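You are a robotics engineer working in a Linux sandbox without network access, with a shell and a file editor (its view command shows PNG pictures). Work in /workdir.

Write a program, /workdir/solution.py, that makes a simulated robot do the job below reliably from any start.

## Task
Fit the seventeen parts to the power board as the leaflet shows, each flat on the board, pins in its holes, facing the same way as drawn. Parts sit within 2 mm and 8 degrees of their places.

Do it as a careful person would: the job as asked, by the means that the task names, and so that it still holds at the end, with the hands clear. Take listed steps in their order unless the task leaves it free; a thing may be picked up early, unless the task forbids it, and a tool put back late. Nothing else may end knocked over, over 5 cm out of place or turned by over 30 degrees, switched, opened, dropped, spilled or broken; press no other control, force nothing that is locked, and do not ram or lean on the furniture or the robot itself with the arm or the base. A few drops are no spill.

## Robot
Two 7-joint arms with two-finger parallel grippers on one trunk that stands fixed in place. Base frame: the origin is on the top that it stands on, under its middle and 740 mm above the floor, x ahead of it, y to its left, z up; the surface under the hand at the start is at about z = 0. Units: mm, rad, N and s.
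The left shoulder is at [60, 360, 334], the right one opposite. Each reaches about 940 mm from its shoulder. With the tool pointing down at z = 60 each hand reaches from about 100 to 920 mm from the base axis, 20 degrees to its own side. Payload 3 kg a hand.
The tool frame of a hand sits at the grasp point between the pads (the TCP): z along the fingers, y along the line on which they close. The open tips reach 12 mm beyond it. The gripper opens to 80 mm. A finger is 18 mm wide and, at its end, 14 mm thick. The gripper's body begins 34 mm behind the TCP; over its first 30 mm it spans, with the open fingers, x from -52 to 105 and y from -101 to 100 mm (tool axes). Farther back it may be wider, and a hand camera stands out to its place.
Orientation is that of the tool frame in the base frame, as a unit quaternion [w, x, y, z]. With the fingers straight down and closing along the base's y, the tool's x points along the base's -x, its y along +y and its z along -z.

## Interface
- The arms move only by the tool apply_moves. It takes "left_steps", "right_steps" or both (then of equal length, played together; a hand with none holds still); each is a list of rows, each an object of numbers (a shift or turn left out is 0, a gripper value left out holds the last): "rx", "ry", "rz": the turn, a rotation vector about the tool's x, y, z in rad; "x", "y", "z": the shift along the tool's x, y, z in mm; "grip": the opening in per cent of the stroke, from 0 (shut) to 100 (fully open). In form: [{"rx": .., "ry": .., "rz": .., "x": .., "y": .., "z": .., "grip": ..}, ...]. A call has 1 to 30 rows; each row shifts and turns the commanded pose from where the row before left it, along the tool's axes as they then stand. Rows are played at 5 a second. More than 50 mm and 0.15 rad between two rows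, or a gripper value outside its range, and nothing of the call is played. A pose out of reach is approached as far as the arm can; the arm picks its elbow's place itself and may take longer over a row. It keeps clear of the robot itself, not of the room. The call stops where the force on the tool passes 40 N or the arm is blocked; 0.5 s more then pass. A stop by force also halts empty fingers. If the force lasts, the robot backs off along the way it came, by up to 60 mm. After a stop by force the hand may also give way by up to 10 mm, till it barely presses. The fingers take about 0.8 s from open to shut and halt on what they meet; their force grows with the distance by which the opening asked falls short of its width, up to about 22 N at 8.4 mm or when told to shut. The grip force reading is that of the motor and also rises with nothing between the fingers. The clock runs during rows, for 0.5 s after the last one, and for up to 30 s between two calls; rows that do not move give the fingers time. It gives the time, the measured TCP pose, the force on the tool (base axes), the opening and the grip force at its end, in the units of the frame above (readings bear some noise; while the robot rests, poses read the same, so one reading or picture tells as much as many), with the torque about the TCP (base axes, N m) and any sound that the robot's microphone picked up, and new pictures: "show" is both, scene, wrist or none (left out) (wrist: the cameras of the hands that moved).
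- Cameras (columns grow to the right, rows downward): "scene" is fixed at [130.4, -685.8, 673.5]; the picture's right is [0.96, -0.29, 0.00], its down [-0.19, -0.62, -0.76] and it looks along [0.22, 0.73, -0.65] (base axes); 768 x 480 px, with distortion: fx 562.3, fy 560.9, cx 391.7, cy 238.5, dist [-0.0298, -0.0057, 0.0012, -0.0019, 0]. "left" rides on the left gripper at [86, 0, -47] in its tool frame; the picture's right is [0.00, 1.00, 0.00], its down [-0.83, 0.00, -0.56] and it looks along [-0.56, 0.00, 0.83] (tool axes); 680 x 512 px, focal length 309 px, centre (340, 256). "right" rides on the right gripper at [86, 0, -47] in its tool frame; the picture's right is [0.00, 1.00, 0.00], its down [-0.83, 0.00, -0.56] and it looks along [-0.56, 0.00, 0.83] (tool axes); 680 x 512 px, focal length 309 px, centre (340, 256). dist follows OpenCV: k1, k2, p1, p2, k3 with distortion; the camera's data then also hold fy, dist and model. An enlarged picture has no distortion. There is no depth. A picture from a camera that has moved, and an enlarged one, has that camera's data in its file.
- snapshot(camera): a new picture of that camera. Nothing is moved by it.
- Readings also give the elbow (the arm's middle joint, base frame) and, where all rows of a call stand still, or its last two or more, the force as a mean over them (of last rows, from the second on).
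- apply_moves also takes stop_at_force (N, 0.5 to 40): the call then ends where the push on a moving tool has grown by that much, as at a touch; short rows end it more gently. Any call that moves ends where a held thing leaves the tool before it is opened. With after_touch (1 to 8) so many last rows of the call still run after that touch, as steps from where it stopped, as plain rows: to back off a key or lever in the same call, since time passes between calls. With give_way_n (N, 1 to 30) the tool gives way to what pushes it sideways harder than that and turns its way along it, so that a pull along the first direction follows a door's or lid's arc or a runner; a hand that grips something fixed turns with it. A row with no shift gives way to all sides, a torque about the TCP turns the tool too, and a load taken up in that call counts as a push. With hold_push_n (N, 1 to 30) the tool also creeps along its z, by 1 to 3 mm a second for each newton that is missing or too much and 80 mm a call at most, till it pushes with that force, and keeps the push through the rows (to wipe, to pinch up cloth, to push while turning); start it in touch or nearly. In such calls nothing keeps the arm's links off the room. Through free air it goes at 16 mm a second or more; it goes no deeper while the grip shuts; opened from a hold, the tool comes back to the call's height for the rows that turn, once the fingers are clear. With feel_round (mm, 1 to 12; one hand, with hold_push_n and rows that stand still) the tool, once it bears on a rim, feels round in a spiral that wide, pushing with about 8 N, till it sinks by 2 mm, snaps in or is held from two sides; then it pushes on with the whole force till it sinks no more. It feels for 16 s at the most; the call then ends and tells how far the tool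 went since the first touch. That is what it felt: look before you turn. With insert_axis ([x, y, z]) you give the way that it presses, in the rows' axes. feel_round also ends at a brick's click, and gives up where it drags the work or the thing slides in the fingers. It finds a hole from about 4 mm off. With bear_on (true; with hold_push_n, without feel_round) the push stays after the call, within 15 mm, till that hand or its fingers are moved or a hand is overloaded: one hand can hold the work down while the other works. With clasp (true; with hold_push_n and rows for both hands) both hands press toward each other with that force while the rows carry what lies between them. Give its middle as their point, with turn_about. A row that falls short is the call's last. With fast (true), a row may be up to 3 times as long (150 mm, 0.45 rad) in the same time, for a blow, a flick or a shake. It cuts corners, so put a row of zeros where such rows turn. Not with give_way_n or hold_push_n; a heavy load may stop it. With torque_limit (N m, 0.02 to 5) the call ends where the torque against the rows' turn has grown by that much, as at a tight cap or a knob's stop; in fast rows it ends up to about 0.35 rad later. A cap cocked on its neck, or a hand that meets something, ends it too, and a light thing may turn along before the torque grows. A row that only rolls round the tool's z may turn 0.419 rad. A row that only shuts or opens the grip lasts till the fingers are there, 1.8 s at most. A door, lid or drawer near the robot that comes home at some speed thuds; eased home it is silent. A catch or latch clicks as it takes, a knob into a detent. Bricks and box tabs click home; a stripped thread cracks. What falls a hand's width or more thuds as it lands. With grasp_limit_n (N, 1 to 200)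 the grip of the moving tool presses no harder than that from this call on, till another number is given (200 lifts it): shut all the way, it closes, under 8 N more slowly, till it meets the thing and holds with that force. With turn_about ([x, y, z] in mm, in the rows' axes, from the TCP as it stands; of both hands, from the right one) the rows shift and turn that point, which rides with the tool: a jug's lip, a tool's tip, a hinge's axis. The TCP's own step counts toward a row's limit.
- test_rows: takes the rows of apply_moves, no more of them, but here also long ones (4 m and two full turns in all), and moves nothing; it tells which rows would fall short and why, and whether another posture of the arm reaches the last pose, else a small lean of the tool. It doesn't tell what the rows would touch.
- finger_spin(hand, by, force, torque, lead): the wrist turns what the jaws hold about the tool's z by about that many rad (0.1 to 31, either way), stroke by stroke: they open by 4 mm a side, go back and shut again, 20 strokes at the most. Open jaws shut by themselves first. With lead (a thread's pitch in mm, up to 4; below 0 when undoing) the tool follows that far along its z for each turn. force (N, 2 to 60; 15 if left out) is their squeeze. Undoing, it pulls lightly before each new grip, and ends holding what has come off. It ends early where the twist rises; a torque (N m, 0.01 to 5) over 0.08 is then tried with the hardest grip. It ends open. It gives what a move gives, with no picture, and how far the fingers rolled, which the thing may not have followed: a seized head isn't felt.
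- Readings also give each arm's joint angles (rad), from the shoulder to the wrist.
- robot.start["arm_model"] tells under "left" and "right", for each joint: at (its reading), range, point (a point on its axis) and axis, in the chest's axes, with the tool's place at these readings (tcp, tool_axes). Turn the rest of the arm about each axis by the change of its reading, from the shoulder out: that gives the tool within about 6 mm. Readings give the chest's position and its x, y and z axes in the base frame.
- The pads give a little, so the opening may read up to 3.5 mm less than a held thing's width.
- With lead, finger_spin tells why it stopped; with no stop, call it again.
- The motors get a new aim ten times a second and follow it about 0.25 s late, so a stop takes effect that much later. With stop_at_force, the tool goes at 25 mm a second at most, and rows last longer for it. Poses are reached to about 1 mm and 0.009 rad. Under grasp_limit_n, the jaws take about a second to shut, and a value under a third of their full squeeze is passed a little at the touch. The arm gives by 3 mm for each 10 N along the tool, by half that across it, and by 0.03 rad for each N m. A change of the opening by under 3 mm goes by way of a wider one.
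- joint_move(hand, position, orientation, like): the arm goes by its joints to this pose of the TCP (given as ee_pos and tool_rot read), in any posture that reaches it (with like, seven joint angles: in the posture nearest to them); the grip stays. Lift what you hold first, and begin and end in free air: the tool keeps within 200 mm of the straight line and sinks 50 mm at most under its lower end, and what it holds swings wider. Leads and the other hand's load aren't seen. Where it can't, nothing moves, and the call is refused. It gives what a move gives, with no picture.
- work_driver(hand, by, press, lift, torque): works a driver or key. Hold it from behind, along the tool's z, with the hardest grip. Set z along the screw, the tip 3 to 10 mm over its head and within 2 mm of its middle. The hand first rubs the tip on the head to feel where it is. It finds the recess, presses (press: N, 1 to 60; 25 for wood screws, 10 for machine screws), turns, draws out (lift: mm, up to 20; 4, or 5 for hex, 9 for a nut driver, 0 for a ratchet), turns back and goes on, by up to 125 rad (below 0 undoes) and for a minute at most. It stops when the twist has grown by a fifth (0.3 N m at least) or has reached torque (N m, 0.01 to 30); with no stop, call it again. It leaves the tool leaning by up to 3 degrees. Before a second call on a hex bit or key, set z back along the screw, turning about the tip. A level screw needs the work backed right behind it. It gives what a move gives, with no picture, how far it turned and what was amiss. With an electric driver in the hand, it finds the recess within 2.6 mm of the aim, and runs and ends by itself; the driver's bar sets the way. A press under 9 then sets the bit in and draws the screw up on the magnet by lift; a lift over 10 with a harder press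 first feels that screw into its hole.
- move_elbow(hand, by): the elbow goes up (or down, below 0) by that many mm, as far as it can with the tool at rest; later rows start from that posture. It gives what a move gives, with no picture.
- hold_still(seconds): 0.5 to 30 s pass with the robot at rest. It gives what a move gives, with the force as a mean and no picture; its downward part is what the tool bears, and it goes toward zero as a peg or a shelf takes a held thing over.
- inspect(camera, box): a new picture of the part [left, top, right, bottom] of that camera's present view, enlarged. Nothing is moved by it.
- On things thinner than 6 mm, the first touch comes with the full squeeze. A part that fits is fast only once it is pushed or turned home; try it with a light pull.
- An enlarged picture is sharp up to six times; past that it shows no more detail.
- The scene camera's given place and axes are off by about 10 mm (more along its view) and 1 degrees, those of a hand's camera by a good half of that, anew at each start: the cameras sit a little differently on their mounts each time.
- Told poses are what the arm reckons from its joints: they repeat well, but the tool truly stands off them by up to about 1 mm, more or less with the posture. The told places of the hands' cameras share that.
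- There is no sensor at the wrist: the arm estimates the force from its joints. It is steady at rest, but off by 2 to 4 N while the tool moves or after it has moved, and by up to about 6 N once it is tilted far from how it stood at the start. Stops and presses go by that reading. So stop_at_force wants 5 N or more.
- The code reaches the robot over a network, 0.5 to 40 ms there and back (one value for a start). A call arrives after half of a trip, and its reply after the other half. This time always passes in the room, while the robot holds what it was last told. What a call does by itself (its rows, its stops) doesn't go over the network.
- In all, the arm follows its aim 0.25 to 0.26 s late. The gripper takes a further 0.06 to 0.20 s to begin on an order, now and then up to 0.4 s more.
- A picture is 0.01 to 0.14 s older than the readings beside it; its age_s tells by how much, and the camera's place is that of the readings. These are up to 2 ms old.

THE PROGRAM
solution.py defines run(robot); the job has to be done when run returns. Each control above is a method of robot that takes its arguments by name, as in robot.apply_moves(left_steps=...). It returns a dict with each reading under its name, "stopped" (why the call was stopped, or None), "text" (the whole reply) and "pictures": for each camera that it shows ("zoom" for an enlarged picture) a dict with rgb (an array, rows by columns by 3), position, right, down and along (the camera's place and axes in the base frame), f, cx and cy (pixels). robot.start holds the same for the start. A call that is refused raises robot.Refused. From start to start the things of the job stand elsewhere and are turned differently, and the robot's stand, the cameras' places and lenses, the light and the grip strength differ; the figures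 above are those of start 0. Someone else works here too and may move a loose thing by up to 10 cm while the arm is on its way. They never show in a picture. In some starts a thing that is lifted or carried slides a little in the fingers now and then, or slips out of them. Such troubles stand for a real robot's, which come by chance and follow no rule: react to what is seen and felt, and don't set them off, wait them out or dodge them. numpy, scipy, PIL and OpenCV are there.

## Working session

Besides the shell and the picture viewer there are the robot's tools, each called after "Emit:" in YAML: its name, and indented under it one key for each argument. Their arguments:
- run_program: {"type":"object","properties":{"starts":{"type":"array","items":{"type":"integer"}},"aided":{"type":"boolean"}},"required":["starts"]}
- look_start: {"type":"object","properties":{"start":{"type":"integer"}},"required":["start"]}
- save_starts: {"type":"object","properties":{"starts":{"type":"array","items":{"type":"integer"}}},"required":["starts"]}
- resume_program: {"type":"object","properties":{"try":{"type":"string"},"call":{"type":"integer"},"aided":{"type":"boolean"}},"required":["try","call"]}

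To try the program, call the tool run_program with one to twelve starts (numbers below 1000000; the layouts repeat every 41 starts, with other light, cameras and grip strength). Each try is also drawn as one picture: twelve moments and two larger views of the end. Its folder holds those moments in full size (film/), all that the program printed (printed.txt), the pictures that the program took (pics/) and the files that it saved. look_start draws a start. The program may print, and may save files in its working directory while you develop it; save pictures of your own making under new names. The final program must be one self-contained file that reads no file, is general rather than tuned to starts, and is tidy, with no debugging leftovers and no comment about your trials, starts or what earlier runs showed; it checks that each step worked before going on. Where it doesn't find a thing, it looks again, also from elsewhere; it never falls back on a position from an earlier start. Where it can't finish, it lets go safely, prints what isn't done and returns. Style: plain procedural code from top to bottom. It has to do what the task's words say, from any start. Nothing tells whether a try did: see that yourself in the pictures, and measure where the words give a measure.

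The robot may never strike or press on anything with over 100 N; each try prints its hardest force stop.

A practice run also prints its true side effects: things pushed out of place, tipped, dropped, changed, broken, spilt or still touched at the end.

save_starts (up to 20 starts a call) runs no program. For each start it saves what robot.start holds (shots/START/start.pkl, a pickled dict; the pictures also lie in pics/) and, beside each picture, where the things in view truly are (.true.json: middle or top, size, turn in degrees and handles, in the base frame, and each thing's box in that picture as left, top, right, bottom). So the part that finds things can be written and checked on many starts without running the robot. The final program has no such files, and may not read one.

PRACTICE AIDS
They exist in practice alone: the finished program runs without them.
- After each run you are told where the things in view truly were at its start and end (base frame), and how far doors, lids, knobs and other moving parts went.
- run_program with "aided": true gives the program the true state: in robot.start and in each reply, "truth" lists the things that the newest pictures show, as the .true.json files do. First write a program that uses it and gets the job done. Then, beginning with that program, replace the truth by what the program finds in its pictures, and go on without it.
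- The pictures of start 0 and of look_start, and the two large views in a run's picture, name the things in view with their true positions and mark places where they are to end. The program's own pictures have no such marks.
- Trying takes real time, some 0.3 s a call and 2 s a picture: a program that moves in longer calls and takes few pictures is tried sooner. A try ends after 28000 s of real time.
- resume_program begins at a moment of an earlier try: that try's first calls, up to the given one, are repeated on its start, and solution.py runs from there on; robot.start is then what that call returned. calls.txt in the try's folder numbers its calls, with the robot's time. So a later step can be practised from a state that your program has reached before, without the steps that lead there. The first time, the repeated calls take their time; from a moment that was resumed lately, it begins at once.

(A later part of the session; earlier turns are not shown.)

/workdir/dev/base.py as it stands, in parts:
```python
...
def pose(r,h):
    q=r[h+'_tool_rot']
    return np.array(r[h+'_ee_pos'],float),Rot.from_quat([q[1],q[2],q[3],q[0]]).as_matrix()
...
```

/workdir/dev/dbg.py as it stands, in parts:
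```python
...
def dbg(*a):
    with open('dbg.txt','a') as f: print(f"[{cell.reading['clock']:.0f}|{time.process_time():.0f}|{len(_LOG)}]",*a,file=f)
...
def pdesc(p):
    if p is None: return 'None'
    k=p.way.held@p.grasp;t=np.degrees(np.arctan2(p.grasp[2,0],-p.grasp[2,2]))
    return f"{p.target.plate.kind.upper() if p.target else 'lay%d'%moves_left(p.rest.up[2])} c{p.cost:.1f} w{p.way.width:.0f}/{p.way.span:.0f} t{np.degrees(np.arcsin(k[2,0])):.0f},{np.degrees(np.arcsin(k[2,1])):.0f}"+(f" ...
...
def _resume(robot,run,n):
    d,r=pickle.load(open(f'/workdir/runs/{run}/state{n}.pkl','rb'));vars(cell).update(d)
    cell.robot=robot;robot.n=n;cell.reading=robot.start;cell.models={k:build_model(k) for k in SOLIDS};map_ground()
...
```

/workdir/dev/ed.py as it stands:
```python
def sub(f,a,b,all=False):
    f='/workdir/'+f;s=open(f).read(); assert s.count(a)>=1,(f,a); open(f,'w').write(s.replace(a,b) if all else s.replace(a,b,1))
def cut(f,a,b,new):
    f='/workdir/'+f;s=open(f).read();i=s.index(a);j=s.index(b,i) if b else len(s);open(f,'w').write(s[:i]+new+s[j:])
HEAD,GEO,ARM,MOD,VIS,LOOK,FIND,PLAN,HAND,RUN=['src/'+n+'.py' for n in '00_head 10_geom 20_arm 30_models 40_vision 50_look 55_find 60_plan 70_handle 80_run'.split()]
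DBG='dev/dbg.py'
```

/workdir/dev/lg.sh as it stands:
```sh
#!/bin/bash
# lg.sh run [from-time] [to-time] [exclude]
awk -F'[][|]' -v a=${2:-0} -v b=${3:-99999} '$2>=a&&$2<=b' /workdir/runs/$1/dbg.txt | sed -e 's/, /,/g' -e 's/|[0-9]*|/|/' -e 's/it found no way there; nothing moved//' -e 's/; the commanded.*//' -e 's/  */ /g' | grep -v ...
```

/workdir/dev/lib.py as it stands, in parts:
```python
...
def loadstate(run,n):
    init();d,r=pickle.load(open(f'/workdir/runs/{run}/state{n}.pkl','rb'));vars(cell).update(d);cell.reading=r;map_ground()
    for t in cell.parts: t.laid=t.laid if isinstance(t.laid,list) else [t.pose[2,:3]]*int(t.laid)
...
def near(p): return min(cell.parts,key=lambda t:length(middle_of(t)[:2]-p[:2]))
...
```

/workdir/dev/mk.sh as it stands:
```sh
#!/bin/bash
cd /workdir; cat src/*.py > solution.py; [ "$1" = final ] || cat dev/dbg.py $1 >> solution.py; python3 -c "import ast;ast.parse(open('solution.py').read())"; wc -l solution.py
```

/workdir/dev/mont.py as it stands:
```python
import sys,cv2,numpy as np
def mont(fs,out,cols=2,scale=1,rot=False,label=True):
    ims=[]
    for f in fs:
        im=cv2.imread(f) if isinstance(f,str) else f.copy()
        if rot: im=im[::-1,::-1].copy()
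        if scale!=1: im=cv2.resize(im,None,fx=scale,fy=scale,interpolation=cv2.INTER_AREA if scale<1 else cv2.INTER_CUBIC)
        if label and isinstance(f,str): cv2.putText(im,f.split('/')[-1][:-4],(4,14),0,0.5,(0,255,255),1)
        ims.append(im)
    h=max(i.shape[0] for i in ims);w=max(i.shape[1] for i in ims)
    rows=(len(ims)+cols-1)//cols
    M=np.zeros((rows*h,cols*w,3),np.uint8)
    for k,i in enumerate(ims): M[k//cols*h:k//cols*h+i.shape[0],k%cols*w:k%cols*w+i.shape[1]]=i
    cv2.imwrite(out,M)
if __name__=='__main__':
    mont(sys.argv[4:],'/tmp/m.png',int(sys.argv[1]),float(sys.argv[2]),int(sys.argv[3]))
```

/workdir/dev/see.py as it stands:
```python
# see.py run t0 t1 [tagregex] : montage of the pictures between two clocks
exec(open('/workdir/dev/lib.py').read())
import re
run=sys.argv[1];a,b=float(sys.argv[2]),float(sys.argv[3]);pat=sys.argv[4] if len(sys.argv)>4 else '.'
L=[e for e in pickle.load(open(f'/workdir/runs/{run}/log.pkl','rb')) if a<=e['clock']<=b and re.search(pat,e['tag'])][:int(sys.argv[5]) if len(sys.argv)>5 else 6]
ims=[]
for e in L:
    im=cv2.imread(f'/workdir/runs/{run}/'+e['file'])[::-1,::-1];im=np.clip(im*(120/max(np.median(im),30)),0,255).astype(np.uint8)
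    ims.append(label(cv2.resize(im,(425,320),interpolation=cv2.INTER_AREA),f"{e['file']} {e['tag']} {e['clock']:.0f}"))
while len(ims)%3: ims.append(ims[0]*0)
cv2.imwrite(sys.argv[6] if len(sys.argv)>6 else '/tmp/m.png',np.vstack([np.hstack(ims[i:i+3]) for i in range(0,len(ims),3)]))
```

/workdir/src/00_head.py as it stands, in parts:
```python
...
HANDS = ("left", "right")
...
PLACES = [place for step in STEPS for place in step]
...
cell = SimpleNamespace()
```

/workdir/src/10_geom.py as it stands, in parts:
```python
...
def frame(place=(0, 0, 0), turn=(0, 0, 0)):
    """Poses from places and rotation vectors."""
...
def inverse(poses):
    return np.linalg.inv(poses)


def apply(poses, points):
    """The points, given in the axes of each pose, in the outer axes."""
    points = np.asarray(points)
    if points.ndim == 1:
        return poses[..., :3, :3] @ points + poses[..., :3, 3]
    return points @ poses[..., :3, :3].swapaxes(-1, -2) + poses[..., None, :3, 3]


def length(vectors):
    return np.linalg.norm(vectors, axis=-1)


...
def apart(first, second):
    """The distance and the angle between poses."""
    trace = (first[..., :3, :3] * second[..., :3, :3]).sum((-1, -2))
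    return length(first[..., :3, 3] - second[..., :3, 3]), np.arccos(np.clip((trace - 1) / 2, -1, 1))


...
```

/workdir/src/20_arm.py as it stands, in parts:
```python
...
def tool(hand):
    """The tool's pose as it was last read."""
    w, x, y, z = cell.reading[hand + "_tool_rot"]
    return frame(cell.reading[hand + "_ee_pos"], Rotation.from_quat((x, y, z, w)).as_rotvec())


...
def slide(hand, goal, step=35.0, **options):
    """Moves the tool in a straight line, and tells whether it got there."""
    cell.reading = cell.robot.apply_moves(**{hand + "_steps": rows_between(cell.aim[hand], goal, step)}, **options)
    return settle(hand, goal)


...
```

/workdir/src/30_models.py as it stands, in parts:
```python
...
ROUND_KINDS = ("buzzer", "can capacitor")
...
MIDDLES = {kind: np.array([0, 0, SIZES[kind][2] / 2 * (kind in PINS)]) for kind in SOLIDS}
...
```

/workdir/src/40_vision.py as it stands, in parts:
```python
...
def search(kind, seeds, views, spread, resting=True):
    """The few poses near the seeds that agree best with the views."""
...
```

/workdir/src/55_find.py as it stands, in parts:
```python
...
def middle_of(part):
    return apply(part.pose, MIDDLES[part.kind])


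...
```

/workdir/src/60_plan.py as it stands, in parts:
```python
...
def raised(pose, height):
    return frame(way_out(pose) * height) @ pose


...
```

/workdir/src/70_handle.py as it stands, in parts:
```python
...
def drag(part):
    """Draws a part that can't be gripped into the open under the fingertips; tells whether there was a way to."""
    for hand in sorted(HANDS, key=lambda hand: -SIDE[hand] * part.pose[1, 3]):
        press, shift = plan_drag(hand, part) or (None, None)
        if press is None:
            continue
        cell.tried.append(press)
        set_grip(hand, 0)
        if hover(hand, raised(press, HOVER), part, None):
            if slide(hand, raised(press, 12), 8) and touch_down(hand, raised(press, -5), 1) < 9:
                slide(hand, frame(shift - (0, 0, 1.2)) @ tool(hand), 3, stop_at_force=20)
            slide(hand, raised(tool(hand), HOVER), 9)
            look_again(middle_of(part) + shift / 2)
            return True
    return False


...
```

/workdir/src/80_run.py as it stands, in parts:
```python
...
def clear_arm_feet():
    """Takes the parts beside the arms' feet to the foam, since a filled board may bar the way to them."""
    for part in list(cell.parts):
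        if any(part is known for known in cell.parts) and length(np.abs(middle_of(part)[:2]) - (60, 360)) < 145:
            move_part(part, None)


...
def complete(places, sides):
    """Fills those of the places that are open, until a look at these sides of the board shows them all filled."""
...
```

```bash
cd /workdir && cat src/60_plan.py
```

```text
# ---------------------------------------------------------------- planning a move of a part

def faces(axis, xs, ys, zs):
    """A pair of faces for the fingers, across that axis of a box: their pose (y closes) and their half sizes."""
    pose, half, _ = box(xs, ys, zs)
    turn = [spin(2, np.pi / 2), np.eye(4), spin(0, np.pi / 2)][axis]
    return pose @ turn, np.abs(half @ turn[:3, :3])


def outer_faces(kind, axis):
    width, depth, height = SIZES[kind]
    depth = 5 if kind in ROUND_KINDS and axis == 0 else depth
    return faces(axis, (-width / 2, width / 2), (-depth / 2, depth / 2), (-PIN_LENGTH * (axis == 2), height))


GRIPS = {kind: [outer_faces(kind, axis) for axis in ((0,) if kind in ROUND_KINDS else (0, 1))] for kind in PINS}
GRIPS["choke"] = [faces(0, (-11.5, 11.5), (-6, 6), (10, 19)), faces(1, (-9, 9), (-6.5, 6.5), (8, 24))]
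GRIPS["transformer"] = [faces(0, (-17.3, 17.3), (-6, 6), (7, 31)), faces(1, (-10, 10), (-12.7, 12.7), (10, 27))]
GRIPS["heat sink"][1:] = [faces(1, (8 * side, 17.5 * side), (-6.9, 6.9), (0, 37.8)) for side in (1, -1)]
FACE_POINTS = grid(np.linspace(-0.85, 0.85, 7), [0], np.linspace(-0.85, 0.85, 7))
PAD_CORNERS = grid((-PAD_HALF_WIDTH, PAD_HALF_WIDTH), [0], [PAD_TIP])
STEADY_KINDS = ("buzzer", "choke", "transformer")
MOVE_COST = 7.0
HOVER = 36.0
SET_DOWN_TILTS = (-34 * DEGREE, 48 * DEGREE)


def moves_left(up):
    """How many moves a part may still need if its own z axis points up by that much: standing, lying or on its head."""
    return 1 if up > 0.75 else 2 if up > -0.75 else 3


def board_targets(hand, place):
    """The seats at a place on the board: two for a part that looks the same after a half turn."""
    board = SimpleNamespace(kind="board", pose=cell.boards[hand].pose, holes=holes_for(open_places()))
    return [SimpleNamespace(plate=board, seat=seat_of(hand, place) @ turn, cost=0.0)
            for turn in spin(2, [0.0] if place[0] in POLAR_KINDS else [0, np.pi])]


def way_out(pose):
    """The most upward direction in which the fingers slide off what is between them."""
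    return unit(np.eye(3)[2] - pose[2, 1] * pose[:3, 1])


def raised(pose, height):
    return frame(way_out(pose) * height) @ pose


def crowding(poses, opening, width, boxes):
    """A cost for how near the hand comes to the boxes in each pose; infinite where it would touch."""
    riders = hand_boxes(opening, width)
    fingers, body = box_gaps(poses, riders[:6], boxes, 4.0), box_gaps(poses, riders[6:], boxes, 9.0)
    costs = 0.06 * ((4 - fingers) ** 2).sum(1) + 0.025 * ((9 - body) ** 2).sum(1)
    return np.where((fingers.min(1) > 0.3) & (body.min(1) > 1.5), costs, np.inf)


def tries_at(part):
    return sum(length(pose[:3, 3] - middle_of(part)) < 30 for pose in cell.tried)


def setback_costs(poses):
    """A cost for tool poses like those that have already been tried for the present place."""
    costs = np.zeros(len(poses))
    for distance, angle in (apart(poses, tried) for tried in cell.tried):
        costs += 3 * np.exp(-(angle / 0.4) ** 2 - (distance / 30) ** 2)
    return costs


def onward_costs(kind, stands, place, boxes):
    """What it costs to take a part that stands in each of these poses from above, in a grasp that suits its place."""
    taking, placing = [], []
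    for tilt in np.radians((0, -25, 25, 45)):
        for turn, hand in itertools.product(range(4), HANDS):
            grasp = frame((0, 0, SIZES[kind][2] - 2), (0, 0, turn * np.pi / 2)) @ FINGERS_DOWN @ spin(1, tilt)
            seats = [target.seat for target in board_targets(hand, place)] if place else []
            goals, width = np.array([*stands, *seats]) @ grasp @ frame((0, 0, -5)), SIZES[kind][1 - turn % 2]
            costs = crowding(goals, width + 5, width, boxes) + 0.5 * postures(hand, goals, boxes, PARKED)[1]
            taking.append(costs[:len(stands)])
            placing.append([costs[len(stands):].min(initial=20) + 4 * abs(tilt)])
        if not place or np.min(np.add(taking, placing)) < 6:
            break
    return np.min(np.add(taking, placing), 0) - np.min(placing)


def foam_targets(part, place, boxes):
    """The free seats in which the part's pins fit holes of the foam, each with the cost of going on from there."""
    pins, targets = cell.models[part.kind].tips * (1, 1, 0), []
    for pad in cell.fixtures[1:3]:
        for one, two in itertools.permutations(pad.holes, 2):
            if abs(length(two - one) - length(pins[1] - pins[0])) < 1.1:
                yaw = np.arctan2(*(two - one)[1::-1]) - np.arctan2(*(pins[1] - pins[0])[1::-1])
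                pose = frame((one + two) / 2, (0, 0, yaw)) @ frame(-(pins[0] + pins[1]) / 2)
                misfit = length(apply(pose, pins)[:, None] - pad.holes).min(1).max()
                free = box_gaps((pad.pose @ pose @ frame((0, 0, 6)))[None], BOUNDS[part.kind], boxes).min() > 4
                if misfit < 0.55 and free:
                    targets.append(SimpleNamespace(plate=pad, seat=pad.pose @ pose, cost=MOVE_COST + 10 * misfit ** 2))
    onward = onward_costs(part.kind, [target.seat for target in targets], place, boxes) if targets else []
    for target, cost in zip(targets, onward):
        target.cost += max(cost - 0.8, 0) + MOVE_COST * len(part.laid) * (moves_left(part.pose[2, 2]) == 1)
    return [target for target in targets if target.cost < np.inf]


def pad_under(part):
    """The pad on which a part was found and has not been moved since."""
    tips = apply(part.pose, cell.models[part.kind].tips)
    return next((pad for pad in cell.fixtures[1:3] if not part.laid and is_over(pad, tips, 2).any()), None)


def is_stuck(part):
    """Whether the part was found with its pins sunk in the foam, which may hold them fast."""
    tips, pad = apply(part.pose, cell.models[part.kind].tips), pad_under(part)
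    sunk = (tips[:, 2] < FOAM_TOP - 1.5) & (tips[:, 2] > 6)
    return pad and part.pose[2, 2] > 0.75 and np.any(sunk & is_over(pad, tips, 2))


def pried(part, pose, width):
    """The tool canted, as far as there is room, over a fingertip that holds the pad down, and the part's lift."""
    pad, best = pad_under(part), (pose, 0.0)
    lever, boxes = width / 2 + 14, obstacles(part, pad)
    angles = np.linspace(0.1, min(np.arcsin(12.5 / lever), 31 * DEGREE), 10)
    for side in (1, -1):
        edge = pose @ frame((0, side * lever, PAD_TIP))
        pressed = frame((0, 0, np.clip(FOAM_TOP - 1.5 - edge[2, 3], -6, 0))) @ edge
        goals = pressed @ spin(0, side * angles) @ inverse(edge) @ pose
        count = (box_gaps(goals, hand_boxes(width)[6:], boxes).min(1) > 0).sum()
        if count and is_over(pad, edge[:3, 3], -2):
            lift = lever * np.sin(angles[count - 1]) - 3 * (not is_over(pad, edge[:3, 3], -14))
            best = max(best, (goals[count - 1], lift), key=lambda choice: choice[1])
    return best


def ways_to_hold(part, cants):
    """The ways to turn the tool to a pair of the part's faces; some are skewed, as the fingers square it up."""
    kind, level = part.kind, levelled(part.kind, part.pose)
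    grips = [(*grip, 0.0) for grip in GRIPS[kind]] + [(*outer_faces(kind, 2), 3.0)]
    squared = [part.pose] + [level] * bool(apart(level, part.pose)[1] > 0.1)
    if kind in ROUND_KINDS:
        rolls = spin(2, np.arctan2(-part.pose[2, 0], part.pose[2, 1]) + np.radians(np.arange(0, 180, 20)))
        grips[:1] = [(roll @ grips[0][0], *grips[0][1:]) for roll in rolls]
    tips = apply(part.pose, cell.models[kind].tips)
    plugged = part.pose[2, 2] > 0.97 and np.all(tips[:, 2] < ground_at(tips)[0] - 2.5)
    if not plugged and (kind not in ROUND_KINDS or abs(level[2, 2]) < 0.5):
        # In a gap beside the board or a pad, the fingers only have room along its edge.
        edge = level[:2, np.abs(level[2, :3]).argmin()]
        skews = [(np.arctan2(*plate.pose[1::-1, 0]) - np.arctan2(*edge[::-1]) + np.pi / 4) % (np.pi / 2) - np.pi / 4
                 for plate in cell.fixtures[:3] if gap_to(middle_of(part), [plate]) < 25]
        skews += [-0.5, -0.25, 0.25, 0.5] + [np.mean(skews or 0)] * (len(skews) > 1)
        squared += list(nudged(kind, level, np.outer(skews, np.eye(6)[5])))
    turns = (spin(2, [0, np.pi])[:, None] @ spin(1, np.radians(np.arange(0, 360, 3.75)))).reshape(-1, 4, 4)
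    body, ways = np.vstack([apply(part.pose, cell.models[kind].body), tips]), []
    for (face, half, cost), held, cant in itertools.product(grips, squared, cants):
        held = nudged(kind, held, np.r_[0, 0, 0, cant * unit(np.cross((held @ face)[:3, 1], (0, 0, 1)))])
        skew, picks = apart(held, part.pose)[1], held @ face @ turns
        across = (body - picks[0, :3, 3]) @ picks[0, :3, 1]
        slope = abs(picks[0, 2, 1])
        fine = skew < 0.01 and slope < 0.3 and abs(level[2, 2]) < 0.5
        # A hand that is tilted far only reaches the rim of a round part, which rolls off if it is met askew.
        upright = 0.7 if kind in ROUND_KINDS and skew > 0.2 else 0.42
        usable = (picks[:, 2, 2] < -upright) & (slope < 0.6) & (np.arange(len(turns)) % (1 if fine else 3) == 0)
        ways += [SimpleNamespace(held=held, grasp=face @ turn, width=2 * half[1], span=2 * np.abs(across).max(),
                                 patch=(FACE_POINTS * half) @ turn[:3, :3], area=4 * half[0] * half[2], holds=None,
                                 cost=cost + (25 if half[1] > 10 else 7) * skew + 2 * slope + 1.5 * (1 + pick[2, 2]))
                 for turn, pick in zip(turns[usable], picks[usable])]
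    return ways


def holds_of(part, way, boxes):
    """The grasps, slid over the faces, that hold well and stay clear: poses, costs and offsets from the middle."""
    if way.holds is None:
        pick = way.held @ way.grasp
        shifts, out = grid(np.arange(-12, 12.1, 2), [0], np.arange(-28, 7, 2)), way_out(pick)
        tips = apply(pick, PAD_CORNERS)[:, 2].min() - abs(pick[2, 1]) * (way.span / 2 + 17) + shifts @ pick[2, :3]
        rises = np.maximum(ground_at(middle_of(part))[0] + 1.5 - tips, 0) / out[2]
        shifts = (shifts + np.outer(rises, out @ pick[:3, :3]))[rises < 2]
        patch, grasps = way.patch - shifts[:, None], way.grasp @ frame(shifts)
        along = np.minimum(PAD_TIP - patch[..., 2], patch[..., 2] - PAD_BACK)
        touch = np.clip(np.minimum(PAD_HALF_WIDTH - np.abs(patch[..., 0]), along) / 2.5, 0, 1) + 1e-6
        area = touch.mean(1) * way.area
        levers = apply(way.grasp, touch @ way.patch / touch.sum(1)[:, None]) - MIDDLES[part.kind]
        costs = np.where(area > min(14, 0.2 * way.area), 30 / area + 0.03 * length(levers), np.inf)
        # A pin that a finger bears on may pierce its pad and stick there.
        pins = apply(inverse(grasps), cell.models[part.kind].tips)
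        beside = np.maximum(np.abs(pins[..., 0]) - PAD_HALF_WIDTH, pins[..., 2] - PAD_TIP).min(1)
        costs += np.clip(1.6 - beside, 0, 1) * 7 * (abs(way.grasp[2, 1]) > 0.5)
        if is_stuck(part):
            low = frame((0, 0, FOAM_TOP + PAD_TIP + 2 - pick[2, 3])) @ pick
            costs += 0.7 * np.abs(tips[rises < 2] - FOAM_TOP) + 1.2 * max(11 - pried(part, low, way.width)[1], 0)
            costs += 0.4 * min(np.ptp(cell.models[part.kind].tips @ way.grasp[:3, 1]), 8)
        for height in (40, 0, 18):
            usable = np.isfinite(costs)
            own = crowding(frame(out * height) @ way.held @ grasps[usable], way.span + 4.5, way.width, boxes)
            costs[usable] += np.where(np.isfinite(own) & (height > 0), 0, own)
        way.holds = [values[np.isfinite(costs)] for values in (grasps, costs, levers)]
    return way.holds


def leaned(kind, grasps, leans):
    """The tool poses, in a seat's axes, that put the pins in while the part still leans about the closing line."""
    tips = frame((0, 0, -PIN_LENGTH))
    turns = tips @ frame(turn=grasps[..., :3, 1] * np.asarray(leans)[..., None]) @ inverse(tips)
    turns[..., 2, 3] -= apply(turns, cell.models[kind].body)[..., 2].min(-1)
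    return turns @ grasps


def leans_for(kind, grasp):
    """The leans with which a part that is held so may go into holes, so that the tool tilts less, and their costs."""
    tilt = np.arctan2(grasp[2, 0], -grasp[2, 2])
    leans = -np.sign(tilt) * np.radians(np.arange(0, 16, 3) if abs(tilt) > 24 * DEGREE else [0])
    gapes = np.abs(np.sin(leans)) * (grasp[1::-1, 1] ** 2 @ SIZES[kind][:2]) / 2
    costs = 2.5 * np.abs(tilt + leans) + 3 * abs(grasp[2, 1]) + 0.8 * gapes + 0.6 * gapes ** 2
    # A can's turn shows best with its stripe toward the camera.
    costs += 1.2 * (1 + grasp[1, 0]) * (kind == "can capacitor")
    usable = (gapes < 1.55) & (np.abs(tilt + leans - 8 * DEGREE) < 55 * DEGREE) & (abs(grasp[2, 1]) < 0.3)
    return leans[usable], costs[usable]


def end_in_holes(hand, part, way, boxes, targets):
    """The best plan that ends with the part's pins in the holes of one of the targets."""
    (grasps, costs, levers), (leans, lean_costs) = holds_of(part, way, boxes), leans_for(part.kind, way.grasp)
    if not len(grasps) or not targets:
        return None
    local = leaned(part.kind, way.grasp, leans) @ inverse(way.grasp) @ grasps[:, None]
    goals = np.array([target.seat for target in targets])[:, None, None] @ local
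    joints, efforts = postures(hand, goals[:, costs.argmin(), len(leans) // 2], boxes, way.joints)
    efforts = 0.5 * efforts + setback_costs(goals[:, costs.argmin(), 0]) + [target.cost for target in targets]
    efforts += apart(goals[:, 0, 0], way.held)[0] / 400
    costs = (2 * costs + 0.12 * length(levers[:, :2]))[:, None] + lean_costs
    costs = efforts[:, None, None] + costs + 0.2 * np.maximum(4 - apply(local, PAD_CORNERS)[..., 2].min(-1), 0)
    best = SimpleNamespace(way=way, cost=np.inf)
    for batch in np.split(np.argsort(costs, None)[:np.isfinite(costs).sum()], [20, 100, 300, 700, 1500])[:-1]:
        at = np.unravel_index(batch, costs.shape)
        if len(batch) and costs[at][0] + 0.8 < best.cost:
            totals = costs[at] + crowding(goals[at], way.width + 4, way.width, boxes)
            target, grasp, lean = np.array(at)[:, totals.argmin()]
            if totals.min() < best.cost:
                best = SimpleNamespace(way=way, cost=totals.min(), grasp=grasps[grasp], target=targets[target],
                                       lean=leans[lean], release=goals[target, grasp, lean], joints=joints[target])
    return best if best.cost < np.inf else None


def rests_for(part, grasp):
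    """The ways to lay a part that is held so on the foam: which side is up, how the tool tilts, and the cost."""
    kind, rests = part.kind, []
    tilt = np.arctan2(*-grasp[np.abs(grasp[:3, 1]).argmin() if abs(grasp[2, 1]) > 0.5 else 2, [0, 2]])
    for tilt in (np.arange(4) * np.pi / 2 - tilt + np.pi) % (2 * np.pi) - np.pi:
        ahead, across, down = (grasp @ spin(1, -tilt))[:3, :3].T
        base, breadth, height = np.abs([ahead, across, down]) ** 2 @ SIZES[kind]
        standing = down[2] < -0.5
        lean = abs(tilt - np.clip(tilt, *SET_DOWN_TILTS)) / (0.25 if standing else np.arctan2(base, height))
        cost = MOVE_COST * moves_left(-down[2]) + 6 * lean ** 2 + (3 if standing else 0.3 * height / min(base, breadth))
        if moves_left(-down[2]) >= moves_left(part.pose[2, 2]):
            cost += MOVE_COST * sum(1 + (up @ down < -0.9) for up in part.laid)
        if lean < 0.7 and (kind in STEADY_KINDS or not standing):
            rests.append(SimpleNamespace(up=-down, tilt=np.clip(tilt, *SET_DOWN_TILTS), cost=cost))
    return rests


def release_poses(kind, grasps, tilt):
    """The tool poses that lay a part down at the origin, and how far it then still has to sink."""
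    poses = np.tile(FINGERS_DOWN @ spin(1, tilt), (len(grasps), 1, 1))
    parts = poses @ inverse(grasps)
    bottoms = apply(parts, np.vstack([cell.models[kind].body, cell.models[kind].tips]))[..., 2].min(1)
    lowest = np.minimum(bottoms, apply(poses[0], PAD_CORNERS)[:, 2].min() - 1.0)
    poses[:, :3, 3] = -np.c_[apply(parts, MIDDLES[kind])[:, :2], lowest]
    return poses, bottoms - lowest


def end_on_foam(hand, part, way, boxes, rest):
    """The best plan that ends with the part resting so on the foam; its spot is chosen later."""
    grasps, costs, _ = holds_of(part, way, boxes)
    if not len(grasps):
        return None
    releases, sinks = release_poses(part.kind, grasps, rest.tilt)
    costs = costs + np.where(sinks < (15 if cell.load[hand] else 4), 0.25 * sinks + 0.08 * sinks ** 2, np.inf)
    plan = SimpleNamespace(way=way, cost=rest.cost + costs.min(), grasp=grasps[costs.argmin()], target=None, rest=rest,
                           release=releases[costs.argmin()])
    return plan if plan.cost < np.inf else None


def find_spot(hand, part, plan, boxes):
    """Puts the plan's release on the foam where the part can well be picked up again; tells whether there is room."""
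    lying, width = plan.release @ inverse(plan.grasp), plan.way.width
    onward = lying[:3, 2 if abs(lying[2, 2]) < 0.5 else 1]
    again = frame((0, 0, 17), (0, 0, np.arctan2(onward[1], onward[0]))) @ FINGERS_DOWN
    again, flatter = again @ spin(1, np.radians((45, 57)) * (lying[2, 2] < 0.5))
    choices = grid(range(-60, 61, 20), range(-60, 61, 20), [0], [0], [0], np.radians(range(0, 360, 30)))
    spots = np.concatenate([pad.pose @ frame(choices[:, :3], choices[:, 3:]) for pad in cell.fixtures[1:3]])
    room = point_gaps(spots[:, :3, 3] + (0, 0, 8), [own for own in boxes if own[0][2, 3] > 15]).min(1)
    room -= length(SIZES[part.kind]) / 2
    shift, turn = apart(spots @ plan.release, plan.way.held @ plan.grasp)
    costs = shift / 300 + 0.3 * turn + np.maximum(45 - room, 0) / 12 + setback_costs(spots @ plan.release)
    costs += np.maximum(400 - length(spots[:, :2, 3] - (60, 360 * SIDE[hand])), 0) / 100
    for batch in np.split(np.argsort(costs + 100 * (room < 12))[:(room >= 12).sum()], [150, 400]):
        totals = costs[batch] + sum(crowding(spots[batch] @ pose, plan.way.span + 12, width, boxes)
                                    for pose in (plan.release, again))
        totals += 0.5 * np.minimum(crowding(spots[batch] @ flatter, width + 6, width, boxes), 4)
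        chosen = np.argsort(totals)[:min(np.isfinite(totals).sum(), 40)]
        if len(chosen):
            joints, efforts = postures(hand, spots[batch[chosen]] @ plan.release, boxes, plan.way.joints)
            efforts += np.min([postures(taker, spots[batch[chosen]] @ again, boxes, PARKED)[1] for taker in HANDS], 0)
            best = np.argmin(totals[chosen] + efforts)
            if np.isfinite(efforts[best]):
                plan.release, plan.joints = spots[batch[chosen[best]]] @ plan.release, joints[best]
                return True
    return False


def in_reach(hand, plan, boxes):
    """Whether the arm can come down from above to the plan's end, and to its grasp if that is still to be taken."""
    stops = [(plan.release, plan.joints)] + [(plan.way.held @ plan.grasp, plan.way.joints)] * (not cell.load[hand])
    return all(postures(hand, np.array([pose, raised(pose, HOVER)]), boxes, joints)[1].max() < 32
               for pose, joints in stops)


def best_plan(hand, part, place, ways, boxes):
    """The best of the ways with its end: at the place if there is one and that works, else on the foam."""
    ends, plans = [], []
    on_foam = functools.cache(lambda: foam_targets(part, place, boxes))
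    for way in ways:
        least = way.cost + leans_for(part.kind, way.grasp)[1].min(initial=np.inf)
        # A buzzer's turn shows only by its pins, and the camera sees those only from low down.
        if least < np.inf and (part.kind != "buzzer" or way.grasp[2, 0] < -0.33):
            ends += [(least, way, "board")] * bool(place) + [(least + MOVE_COST, way, "holes")]
        ends += [(way.cost + rest.cost, way, rest) for rest in rests_for(part, way.grasp)]
    for least, way, end in sorted(ends, key=lambda end: end[0]) + [(np.inf, None, None)]:
        while plans and plans[0].cost < least + 2.0:
            best = plans.pop(0)
            if (best.target or find_spot(hand, part, best, boxes)) and in_reach(hand, best, boxes):
                return best
        if end in ("board", "holes"):
            plan = end_in_holes(hand, part, way, boxes, board_targets(hand, place) if end == "board" else on_foam())
        else:
            plan = end and end_on_foam(hand, part, way, boxes, end)
        if plan:
            plan.cost += way.cost
            plans = sorted(plans + [plan], key=lambda plan: plan.cost)
    return None


def plan_move(hand, part, place):
    """The best next move of a loose part with that hand; the hand is canted sideways only if nothing else works."""
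    boxes = obstacles(part)
    for cants in ([0.0], [-0.14, 0.14], [-0.28, 0.28]):
        ways = ways_to_hold(part, cants)
        picks = np.array([frame((0, 0, 8)) @ way.held @ way.grasp for way in ways])
        joints, efforts = postures(hand, picks, boxes)
        for way, own, cost in zip(ways, joints, 0.5 * efforts + setback_costs(picks)):
            way.joints, way.cost = own, way.cost + cost
        plan = best_plan(hand, part, place, [way for way in ways if way.cost < np.inf], boxes)
        if plan:
            return plan
    return None


def drag_shifts(part, boxes):
    """The clear shifts that take the part farther into the open, the best first; one that can roll goes endwise."""
    shifts = np.concatenate([reach * spin(2, np.radians(range(0, 360, 10)))[:, :3, 0] for reach in (30, 55, 80)])
    if part.kind in ROUND_KINDS and abs(part.pose[2, 2]) < 0.5:
        shifts = shifts[np.abs(unit(shifts) @ unit(part.pose[:3, 2] * (1, 1, 0))) > 0.97]
    gaps = np.array([box_gaps(frame(shifts * share + (0, 0, 3)) @ part.pose, BOUNDS[part.kind], boxes, 70.0)
                     for share in np.linspace(0, 1, 7)])
    gains = (np.exp(-gaps[0] / 25) - np.exp(-gaps[-1] / 25)).sum(1) - length(shifts) / 300
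    usable = np.all(gaps > np.minimum(gaps[0] - 1, 2), (0, 2)) & (gains > 0)
    return shifts[usable][np.argsort(-gains[usable])]


def plan_drag(hand, part):
    """A pose in which the shut fingertips bear on the part's top, with the shift that draws it into the open."""
    boxes, points = obstacles(part), apply(part.pose, cell.models[part.kind].faces[:, :3])
    tops = points[points[:, 2] > points[:, 2].max() - 0.5]
    yaw, tilt, top = grid(range(0, 360, 15), (0, -34, 30, 45, 56), range(0, len(tops), len(tops) // 20 + 1)).T
    tops = tops[top.astype(int)]
    presses = frame(tops) @ spin(2, yaw * DEGREE) @ FINGERS_DOWN @ spin(1, tilt * DEGREE)
    presses = presses @ frame(np.outer(np.sign(tilt), (PAD_HALF_WIDTH, 0, 0)) - (0, 0, PAD_TIP))
    costs = crowding(presses, 0, 0, boxes) + setback_costs(presses) + 0.2 * length((tops - middle_of(part))[:, :2])
    presses, costs = presses[np.isfinite(costs)], (costs + 0.02 * np.abs(tilt))[np.isfinite(costs)]
    for shift in drag_shifts(part, boxes):
        totals = costs + sum(crowding(frame(shift * share) @ presses, 0, 0, boxes) for share in (0.25, 0.5, 0.75, 1))
        chosen = np.argsort(totals)[:min(np.isfinite(totals).sum(), 80)]
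        if len(chosen):
            efforts = sum(postures(hand, frame(own) @ presses[chosen], boxes)[1] for own in (0 * shift, shift))
            if efforts.min() < 40:
                return presses[chosen[np.argmin(totals[chosen] + efforts)]], shift
    return None


def plan_end(hand, place):
    """The best end for the move of the part that the hand holds, as it really sits in the fingers."""
    part = cell.load[hand]
    grasp, width = inverse(part.in_hand), width_of(hand) + 0.5
    way = SimpleNamespace(held=part.pose, grasp=grasp, width=width, span=width, cost=0.0, joints=joints_of(hand),
                          holds=(grasp[None], np.zeros(1), np.zeros((1, 3))))
    return best_plan(hand, part, place, [way], [(pose, half, margin - 0.6) for pose, half, margin in obstacles(part)])
```

```bash
cd /workdir && dev/lg.sh 043_start443 140 300 'is_seated|measure' 260 | head -30; head -5 runs/043_start443/stops.txt | cut -c1-300; python3 dev/see.py 043_start443 146 240 . 6
```

```text
[146|33] survey 17 missing [] weak []
[146|33] -- move 116 can ca[172,-336,11]t89y-7
[187|35] examine True l can ca[172,-336,11]t89y-5 q0.79 l29 moved [0.0,0.0] 
[219|38] look_again [ 172. -336. 11.] 17 new ['can ca[164,-345,11]t89y155']
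[219|38] pick_up False #125 lay2 c36.9 w37/41 t-25,17>-22 q[0.57] w46.2
[219|38] -- move 141 buzzer[262,-345,10]t1y-21
[229|41] examine True l buzzer[262,-345,10]t0y92 q0.63 l16 moved [0.0,1.0] 
[249|42] pick_up True #150 BOARD c9.4 w17/17 t-23,-0>-23 l0 q[0.43] w15.6
[249|43] plan_end BOARD c2.4 w16/16 t-24,-0>-23 l0
[249|43] low_way NONE
[259|44] fit_holes 34 [-0.1 0.3 -0.1]
[263|45] touch_down [ 1.1 -0.3 5.5] F[-1.8,1.4,-0.4] stop
[280|45] feel_for_holes [-7.5 -4.4 -1. ] F[-2.5,-1.6,8.4] 
[281|45] SHORT 173 left [4.92,0.02] [ 307.7 -141.5 70.6] [1.07,0.62,0.02,1.85,0.09,1.06,-2.97] []
[285|46] touch_down [ 0.5 -0.4 1.2] F[-4.0,2.1,1.5] 
[287|47] press_home [-0.2 -0.2 0. ] F[-1.2,2.0,-0.6] w16.0
[291|48] fill ==== True ('buzzer',58,0)
[291|48] -- move 182 white [355,-316,26]t2y108
171 263 touch_down stopped in row 7 (left hand): the force on the tool changed by as much as was asked; the commanded pose now lies on the row's line, as far along as the tool got [-1.8, 1.4, -0.4] [-2.0, -1.4, 0.5] []
212 333 touch_down stopped in row 9 (left hand): the force on the tool changed by as much as was asked; the commanded pose now lies on the row's line, as far along as the tool got [0.8, 2.2, 0.2] [-0.8, 0.5, 0.4] []
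272 404 insert stopped (right hand): the held thing left the tool; the commanded pose is now the measured one [-2.3, 0.9, -0.3] [-2.1, 1.6, 0.0] []
315 448 touch_down stopped in row 9 (right hand): the force on the tool changed by as much as was asked; the commanded pose now lies on the row's line, as far along as the tool got [-0.4, 0.6, -1.4] [-1.5, -1.3, 0.7] []
531 710 touch_down stopped in row 9 (left hand): the force on the tool changed by as much as was asked; the commanded pose now lies on the row's line, as far along as the tool got [-2.4, 0.9, -0.3] [-1.7, 0.0, -0.2] []
```

View /tmp/m.png

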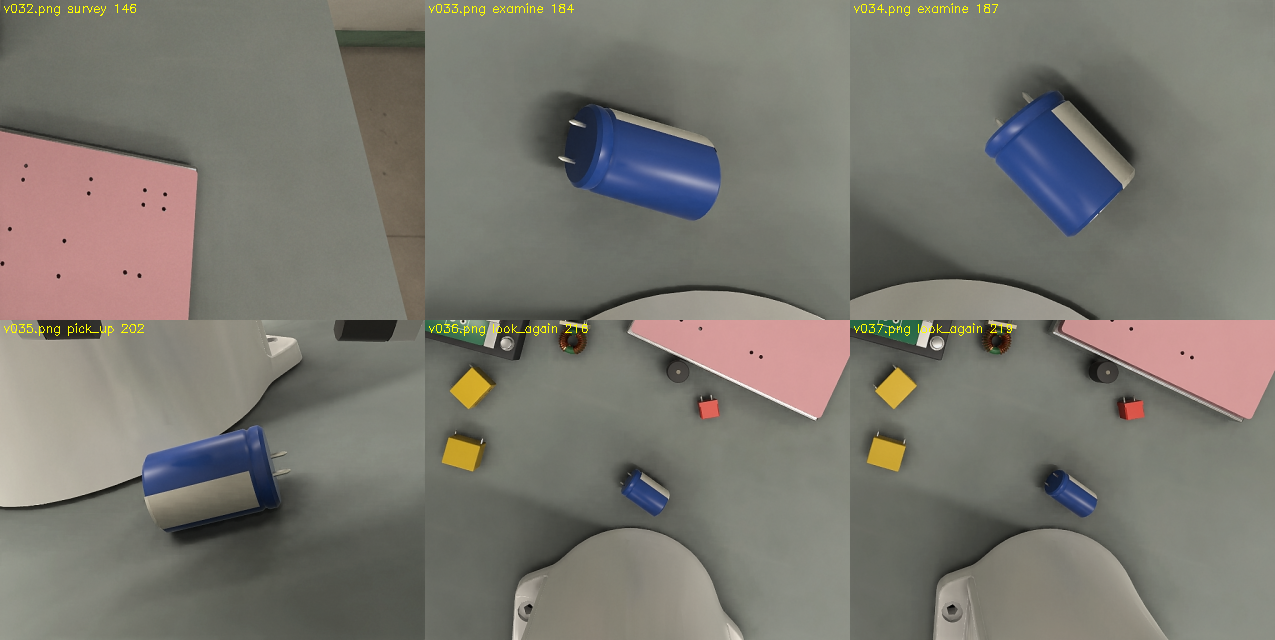

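```bash
cd /workdir && cat > /tmp/t.py <<'E'
import re,glob,numpy as np,os
best={}
for f in sorted(glob.glob('/workdir/runs/*/dbg.txt')):
    run=f.split('/')[-2];n,s=run.split('_start');s=int(s)
    if not os.path.exists(f'/workdir/runs/{run}/printed.txt'): continue
    t=open(f).read()
    if 'survey' not in t or 'calibrate' not in t: continue
    pr=open(f'/workdir/runs/{run}/printed.txt').read()
    best.setdefault(s%41,[]).append((run,'All seventeen' in pr,t))
for l in sorted(best):
    run,ok,t=best[l][-1];near=[]
    lines=t.split('\n')
    for i,x in enumerate(lines):
        m=re.search(r'-- move (\d+) (.{3,6})\[(-?\d+), (-?\d+)',x)
        if m:
            d=np.hypot(int(m[3])-60,abs(int(m[4]))-360)
            if d<145 and len(near)<2:
                nx=[y for y in lines[i+1:i+9] if 'pick_up' in y or 'NO PLAN' in y][:1]
                near.append(f"#{m[1]} {m[2]} {m[3]},{m[4]} d{d:.0f} {nx[0].split('] ',1)[1][:50] if nx else ''}")
    print(l,' '.join(r[:3]+('+' if o else '-') for r,o,_ in best[l][-3:]),run if near else '',near or '')
E
python3 /tmp/t.py
```

```text
0 036+ 036_start410 ['#112 relay 201,382 d143 pick_up True #121 PAD c18.0 w15/16 t45,-0>45 l-0 q']
1 036+ 036_start411 ['#110 can ca 147,-251 d139 pick_up True #123 lay2 c21.1 w37/37 t42,0>38 q[0.7']
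2 036+ 036_start412 ['#1096 heat s 80,283 d80 pick_up True #1123 lay2 c15.7 w35/35 t7,0>8 q[0.54']
3 036+ 036_start413 ['#112 can ca 165,-280 d132 pick_up True #119 PAD c19.0 w22/22 t41,-0>-46 l3 q', '#141 red so 190,-320 d136 pick_up True #150 lay2 c28.9 w14/19 t-22,0>-22 q[0']
4 036- 037- 043+ 043_start455 ['#120 white  93,-226 d138 pick_up True #131 lay2 c22.2 w10/15 t45,-0>-34 q[0']
5 036+  
6 036+ 036_start416 ['#112 red so 186,-334 d129 pick_up True #121 lay2 c24.1 w14/19 t45,-0>45 q[0.', '#145 heat s 193,387 d136 pick_up True #155 lay2 c18.2 w35/35 t37,-0>38 q[0.']
7 036+  
8 036+  
9 036+  
10 036+  
11 034+ 034_start52 ['#111 transf 196,-336 d138 pick_up True #117 lay2 c18.4 w25/25 t45,0>45 q[0.4', '#135 can ca 166,-421 d122 pick_up True #141 lay2 c26.7 w22/22 t-22,-0>-23 q[']
15 027+ 027_start15 ['#114 can ca 156,-461 d139 pick_up True #123 lay2 c27.5 w22/22 t-21,1>48 q[0.']
18 027- 033+  
19 027+ 027_start19 ['#113 transf 195,332 d138 pick_up True #120 lay1 c14.4 w25/25 t45,-0>45 q[0.']
20 027- 033- 034+ 034_start20 ['#110 termin 189,-411 d139 pick_up True #116 lay2 c23.6 w23/23 t-17,0>-15 q[0']
21 027+  
22 027+  
23 033+ 033_start23 ['#113 transf 178,370 d118 pick_up True #120 lay1 c13.9 w25/25 t56,0>48 q[0.4', '#143 relay 182,292 d140 pick_up True #151 PAD c16.6 w15/16 t44,1>42 l-3 q[']
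24 033+ 033_start24 ['#699 relay 189,419 d142 pick_up True #705 lay2 c20.0 w21/21 t38,1>38 q[0.2']
25 033+ 033_start25 ['#112 can ca 180,-291 d138 pick_up True #119 lay2 c19.0 w22/22 t37,0>38 q[0.8']
26 033+ 033_start26 ['#117 film c 175,-418 d129 pick_up True #123 lay2 c20.0 w25/25 t49,1>48 q[0.8']
27 034+  
28 034+ 034_start28 ['#115 relay 190,-341 d131 pick_up True #125 PAD c22.5 w15/22 t-23,0>-23 l0 q']
29 034+ 034_start29 ['#112 transf 193,344 d134 pick_up True #122 lay1 c12.7 w25/25 t45,0>45 q[0.4']
30 034+  
31 037- 043+ 043_start441 ['#116 buzzer 186,-381 d128 pick_up True #125 lay1 c20.9 w17/17 t-22,-0>-22 q[']
32 037- 043+  
33 037- 043- 043_start443 ['#116 can ca 172,-336 d115 pick_up False #125 lay2 c36.9 w37/41 t-25,17>-22 q', '#333 can ca 164,-345 d105 move_part NO PLAN']
34 037- 043+  
35 037+  
36 037- 043+ 043_start446 ['#116 can ca 195,-373 d136 pick_up True #125 lay2 c20.6 w37/37 t44,-0>-22 q[0']
37 037+  
38 037- 043+  
39 037- 043+  
40 037- 043+  
```

```bash
cd /workdir && python3 - <<'E'
exec(open('/workdir/dev/ed.py').read())
sub(PLAN,'''def plan_move(hand, part, place):''','''def is_by_foot(part):
    return length(np.abs(middle_of(part)[:2]) - (60, 360)) < 145


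def plan_move(hand, part, place):''')
sub(PLAN,'''        if plan:
            return plan
    return None


def drag_shifts''','''        # Beside an arm's foot, a canted hand might roll a round part out of reach.
        if plan or part.kind in ROUND_KINDS and is_by_foot(part):
            return plan
    return None


def drag_shifts''')
sub(RUN,"and length(np.abs(middle_of(part)[:2]) - (60, 360)) < 145:","and is_by_foot(part):")
E
cat > /tmp/t.py <<'E'
exec(open('/workdir/dev/lib.py').read())
loadstate('043_start443',116)
c=near(np.array([172,-336]))
for gone in ([],['buzzer'],['buzzer','red socket','white socket']):
    cell.parts=[t for t in cell.parts if t.kind not in gone]
    p0=c.pose.copy()
    for d in ((0,0,0),(-1.5,0,0),(-3,0,0)) if len(gone)>1 else ((0,0,0),):
        c.pose=frame(d)@p0
        for h in HANDS:
            p=plan_move(h,c,None);print(gone,d,h,pdesc(p),p and ((p.way.held@p.grasp)[:3,3],np.degrees(apart(p.way.held,c.pose)[1]).round(),apply(inverse(p.grasp),MIDDLES[c.kind])))
    c.pose=p0
E
python3 /tmp/t.py
```

```text
[] (0, 0, 0) left None None
[] (0, 0, 0) right None None
['buzzer'] (0, 0, 0) left None None
['buzzer'] (0, 0, 0) right lay2 c22.6 w37/37 t52,-1>48 (array([ 186.07, -337.12,   29.2 ]), np.float64(0.0), array([-6.  , -2.25, 22.  ]))
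['buzzer', 'red socket', 'white socket'] (0, 0, 0) left None None
['buzzer', 'red socket', 'white socket'] (0, 0, 0) right lay2 c21.2 w37/37 t52,-1>48 (array([ 185.71, -337.05,   26.39]), np.float64(0.0), array([-4.  , -2.25, 20.  ]))
['buzzer', 'red socket', 'white socket'] (-1.5, 0, 0) left None None
['buzzer', 'red socket', 'white socket'] (-1.5, 0, 0) right lay2 c21.7 w37/37 t52,-1>48 (array([ 185.38, -337.38,   24.81]), np.float64(0.0), array([-2.  , -2.25, 20.  ]))
['buzzer', 'red socket', 'white socket'] (-3, 0, 0) left None None
['buzzer', 'red socket', 'white socket'] (-3, 0, 0) right lay2 c22.4 w37/37 t52,-1>48 (array([ 185.41, -337.8 ,   26.03]), np.float64(0.0), array([-2.  , -2.25, 22.  ]))
```

```bash
cd /workdir && cat > /tmp/x.py <<'E'
def _run(robot):
    _resume(robot,'043_start443',116)
    complete(PLACES[:3],[])
    clear_arm_feet()
E
dev/mk.sh /tmp/x.py
```

```text
2356 solution.py
```

Emit:
resume_program:
  try: "043_start443"
  call: 116

```text
start 443: the program ran to its end; ended at 414 s after 209 calls; force stops 0; side effects: none; picture: runs/044_start443/film.png
truly, at the start (base frame, mm): heat sink middle [280.0, 333.0, 7.0], turned 147.0 degrees; heat sink middle [211.0, -28.0, 7.0], turned 80.0 degrees; transformer middle [418.0, -108.0, 18.0], turned -51.0 degrees; striped relay middle [321.0, 139.0, 25.0], turned -74.0 degrees; striped relay middle [452.0, 187.0, 11.0], turned -131.0 degrees; striped relay middle [203.0, 47.0, 11.0], turned -101.0 degrees; terminal block middle [365.0, 325.0, 7.0], turned 71.0 degrees; terminal block middle [209.0, 213.0, 7.0], turned 169.0 degrees; terminal block middle [167.0, 93.0, 7.0], turned -38.0 degrees; can capacitor middle [210.0, -109.0, 11.0], turned -90.0 degrees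; can capacitor middle [172.0, -334.0, 11.0], turned 170.0 degrees; ring choke middle [267.0, -258.0, 7.0], turned -86.0 degrees; film capacitor middle [208.0, -190.0, 6.0], turned -119.0 degrees; film capacitor middle [158.0, -198.0, 6.0], turned -1.0 degrees; round buzzer middle [261.0, -345.0, 8.0], turned -81.0 degrees; wide white socket middle [355.0, -316.0, 23.0], turned -73.0 degrees
truly, at the end (base frame, mm): heat sink middle [280.0, 333.0, 7.0], turned 147.0 degrees; heat sink middle [211.0, -28.0, 7.0], turned 80.0 degrees; transformer middle [418.0, -108.0, 18.0], turned -51.0 degrees; striped relay middle [321.0, 139.0, 25.0], turned -74.0 degrees; striped relay middle [452.0, 187.0, 11.0], turned -131.0 degrees; striped relay middle [203.0, 47.0, 11.0], turned -101.0 degrees; terminal block middle [365.0, 325.0, 7.0], turned 71.0 degrees; terminal block middle [209.0, 213.0, 7.0], turned 169.0 degrees; terminal block middle [167.0, 93.0, 7.0], turned -38.0 degrees; can capacitor middle [210.0, -109.0, 11.0], turned -90.0 degrees; can capacitor middle [398.0, -439.0, 29.0], turned 171.0 degrees; ring choke middle [267.0, -258.0, 7.0], turned -86.0 degrees; film capacitor middle [208.0, -190.0, 6.0], turned -119.0 degrees; film capacitor middle [158.0, -198.0, 6.0], turned -1.0 degrees; round buzzer middle [315.0, -138.0, 28.0], turned -87.0 degrees; wide white socket middle [286.0, -175.0, 28.0], turned -90.0 degrees
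414 29 48
```

```bash
cd /workdir; grep -A30 "move.*can ca" runs/044_start443/dbg.txt | cut -c1-240
```

```text
[380|23|44] -- move 299 can ca[172, -336, 11]t89y-7
[389|27|46] examine True r can ca[172, -336, 11]t90y-17 q0.74 l27 moved [0.0, 1.0] 
[401|28|47] pick_up True #306 lay2 c21.3 w37/37 t52,0>48 q[0.87] w30.9
[401|28|48] measure_hold [] [-0.1, -0.4, 0.1, 0.1, 4.0, -0.1] 
[401|28|48] plan_end lay2 c14.3 w31/31 t48,0>45
[414|29|48] set_down True can ca[398, -441, 29]t90y-140
```

```bash
cd /workdir && python3 - <<'E'
exec(open('/workdir/dev/ed.py').read())
sub(HAND,'''                slide(hand, frame(shift - (0, 0, 1.2)) @ tool(hand), 3, stop_at_force=20)
''','''                slide(hand, raised(tool(hand), -2.5), 1)
                slide(hand, frame(shift) @ cell.aim[hand], 3, stop_at_force=25)
''')
E
: > /tmp/x.py; dev/mk.sh /tmp/x.py; rm -rf /tmp/src_bak11; cp -r src /tmp/src_bak11; df -h /workdir | tail -1
```

```text
2353 solution.py
/dev/vda        252G   23G   59G  28% /
```

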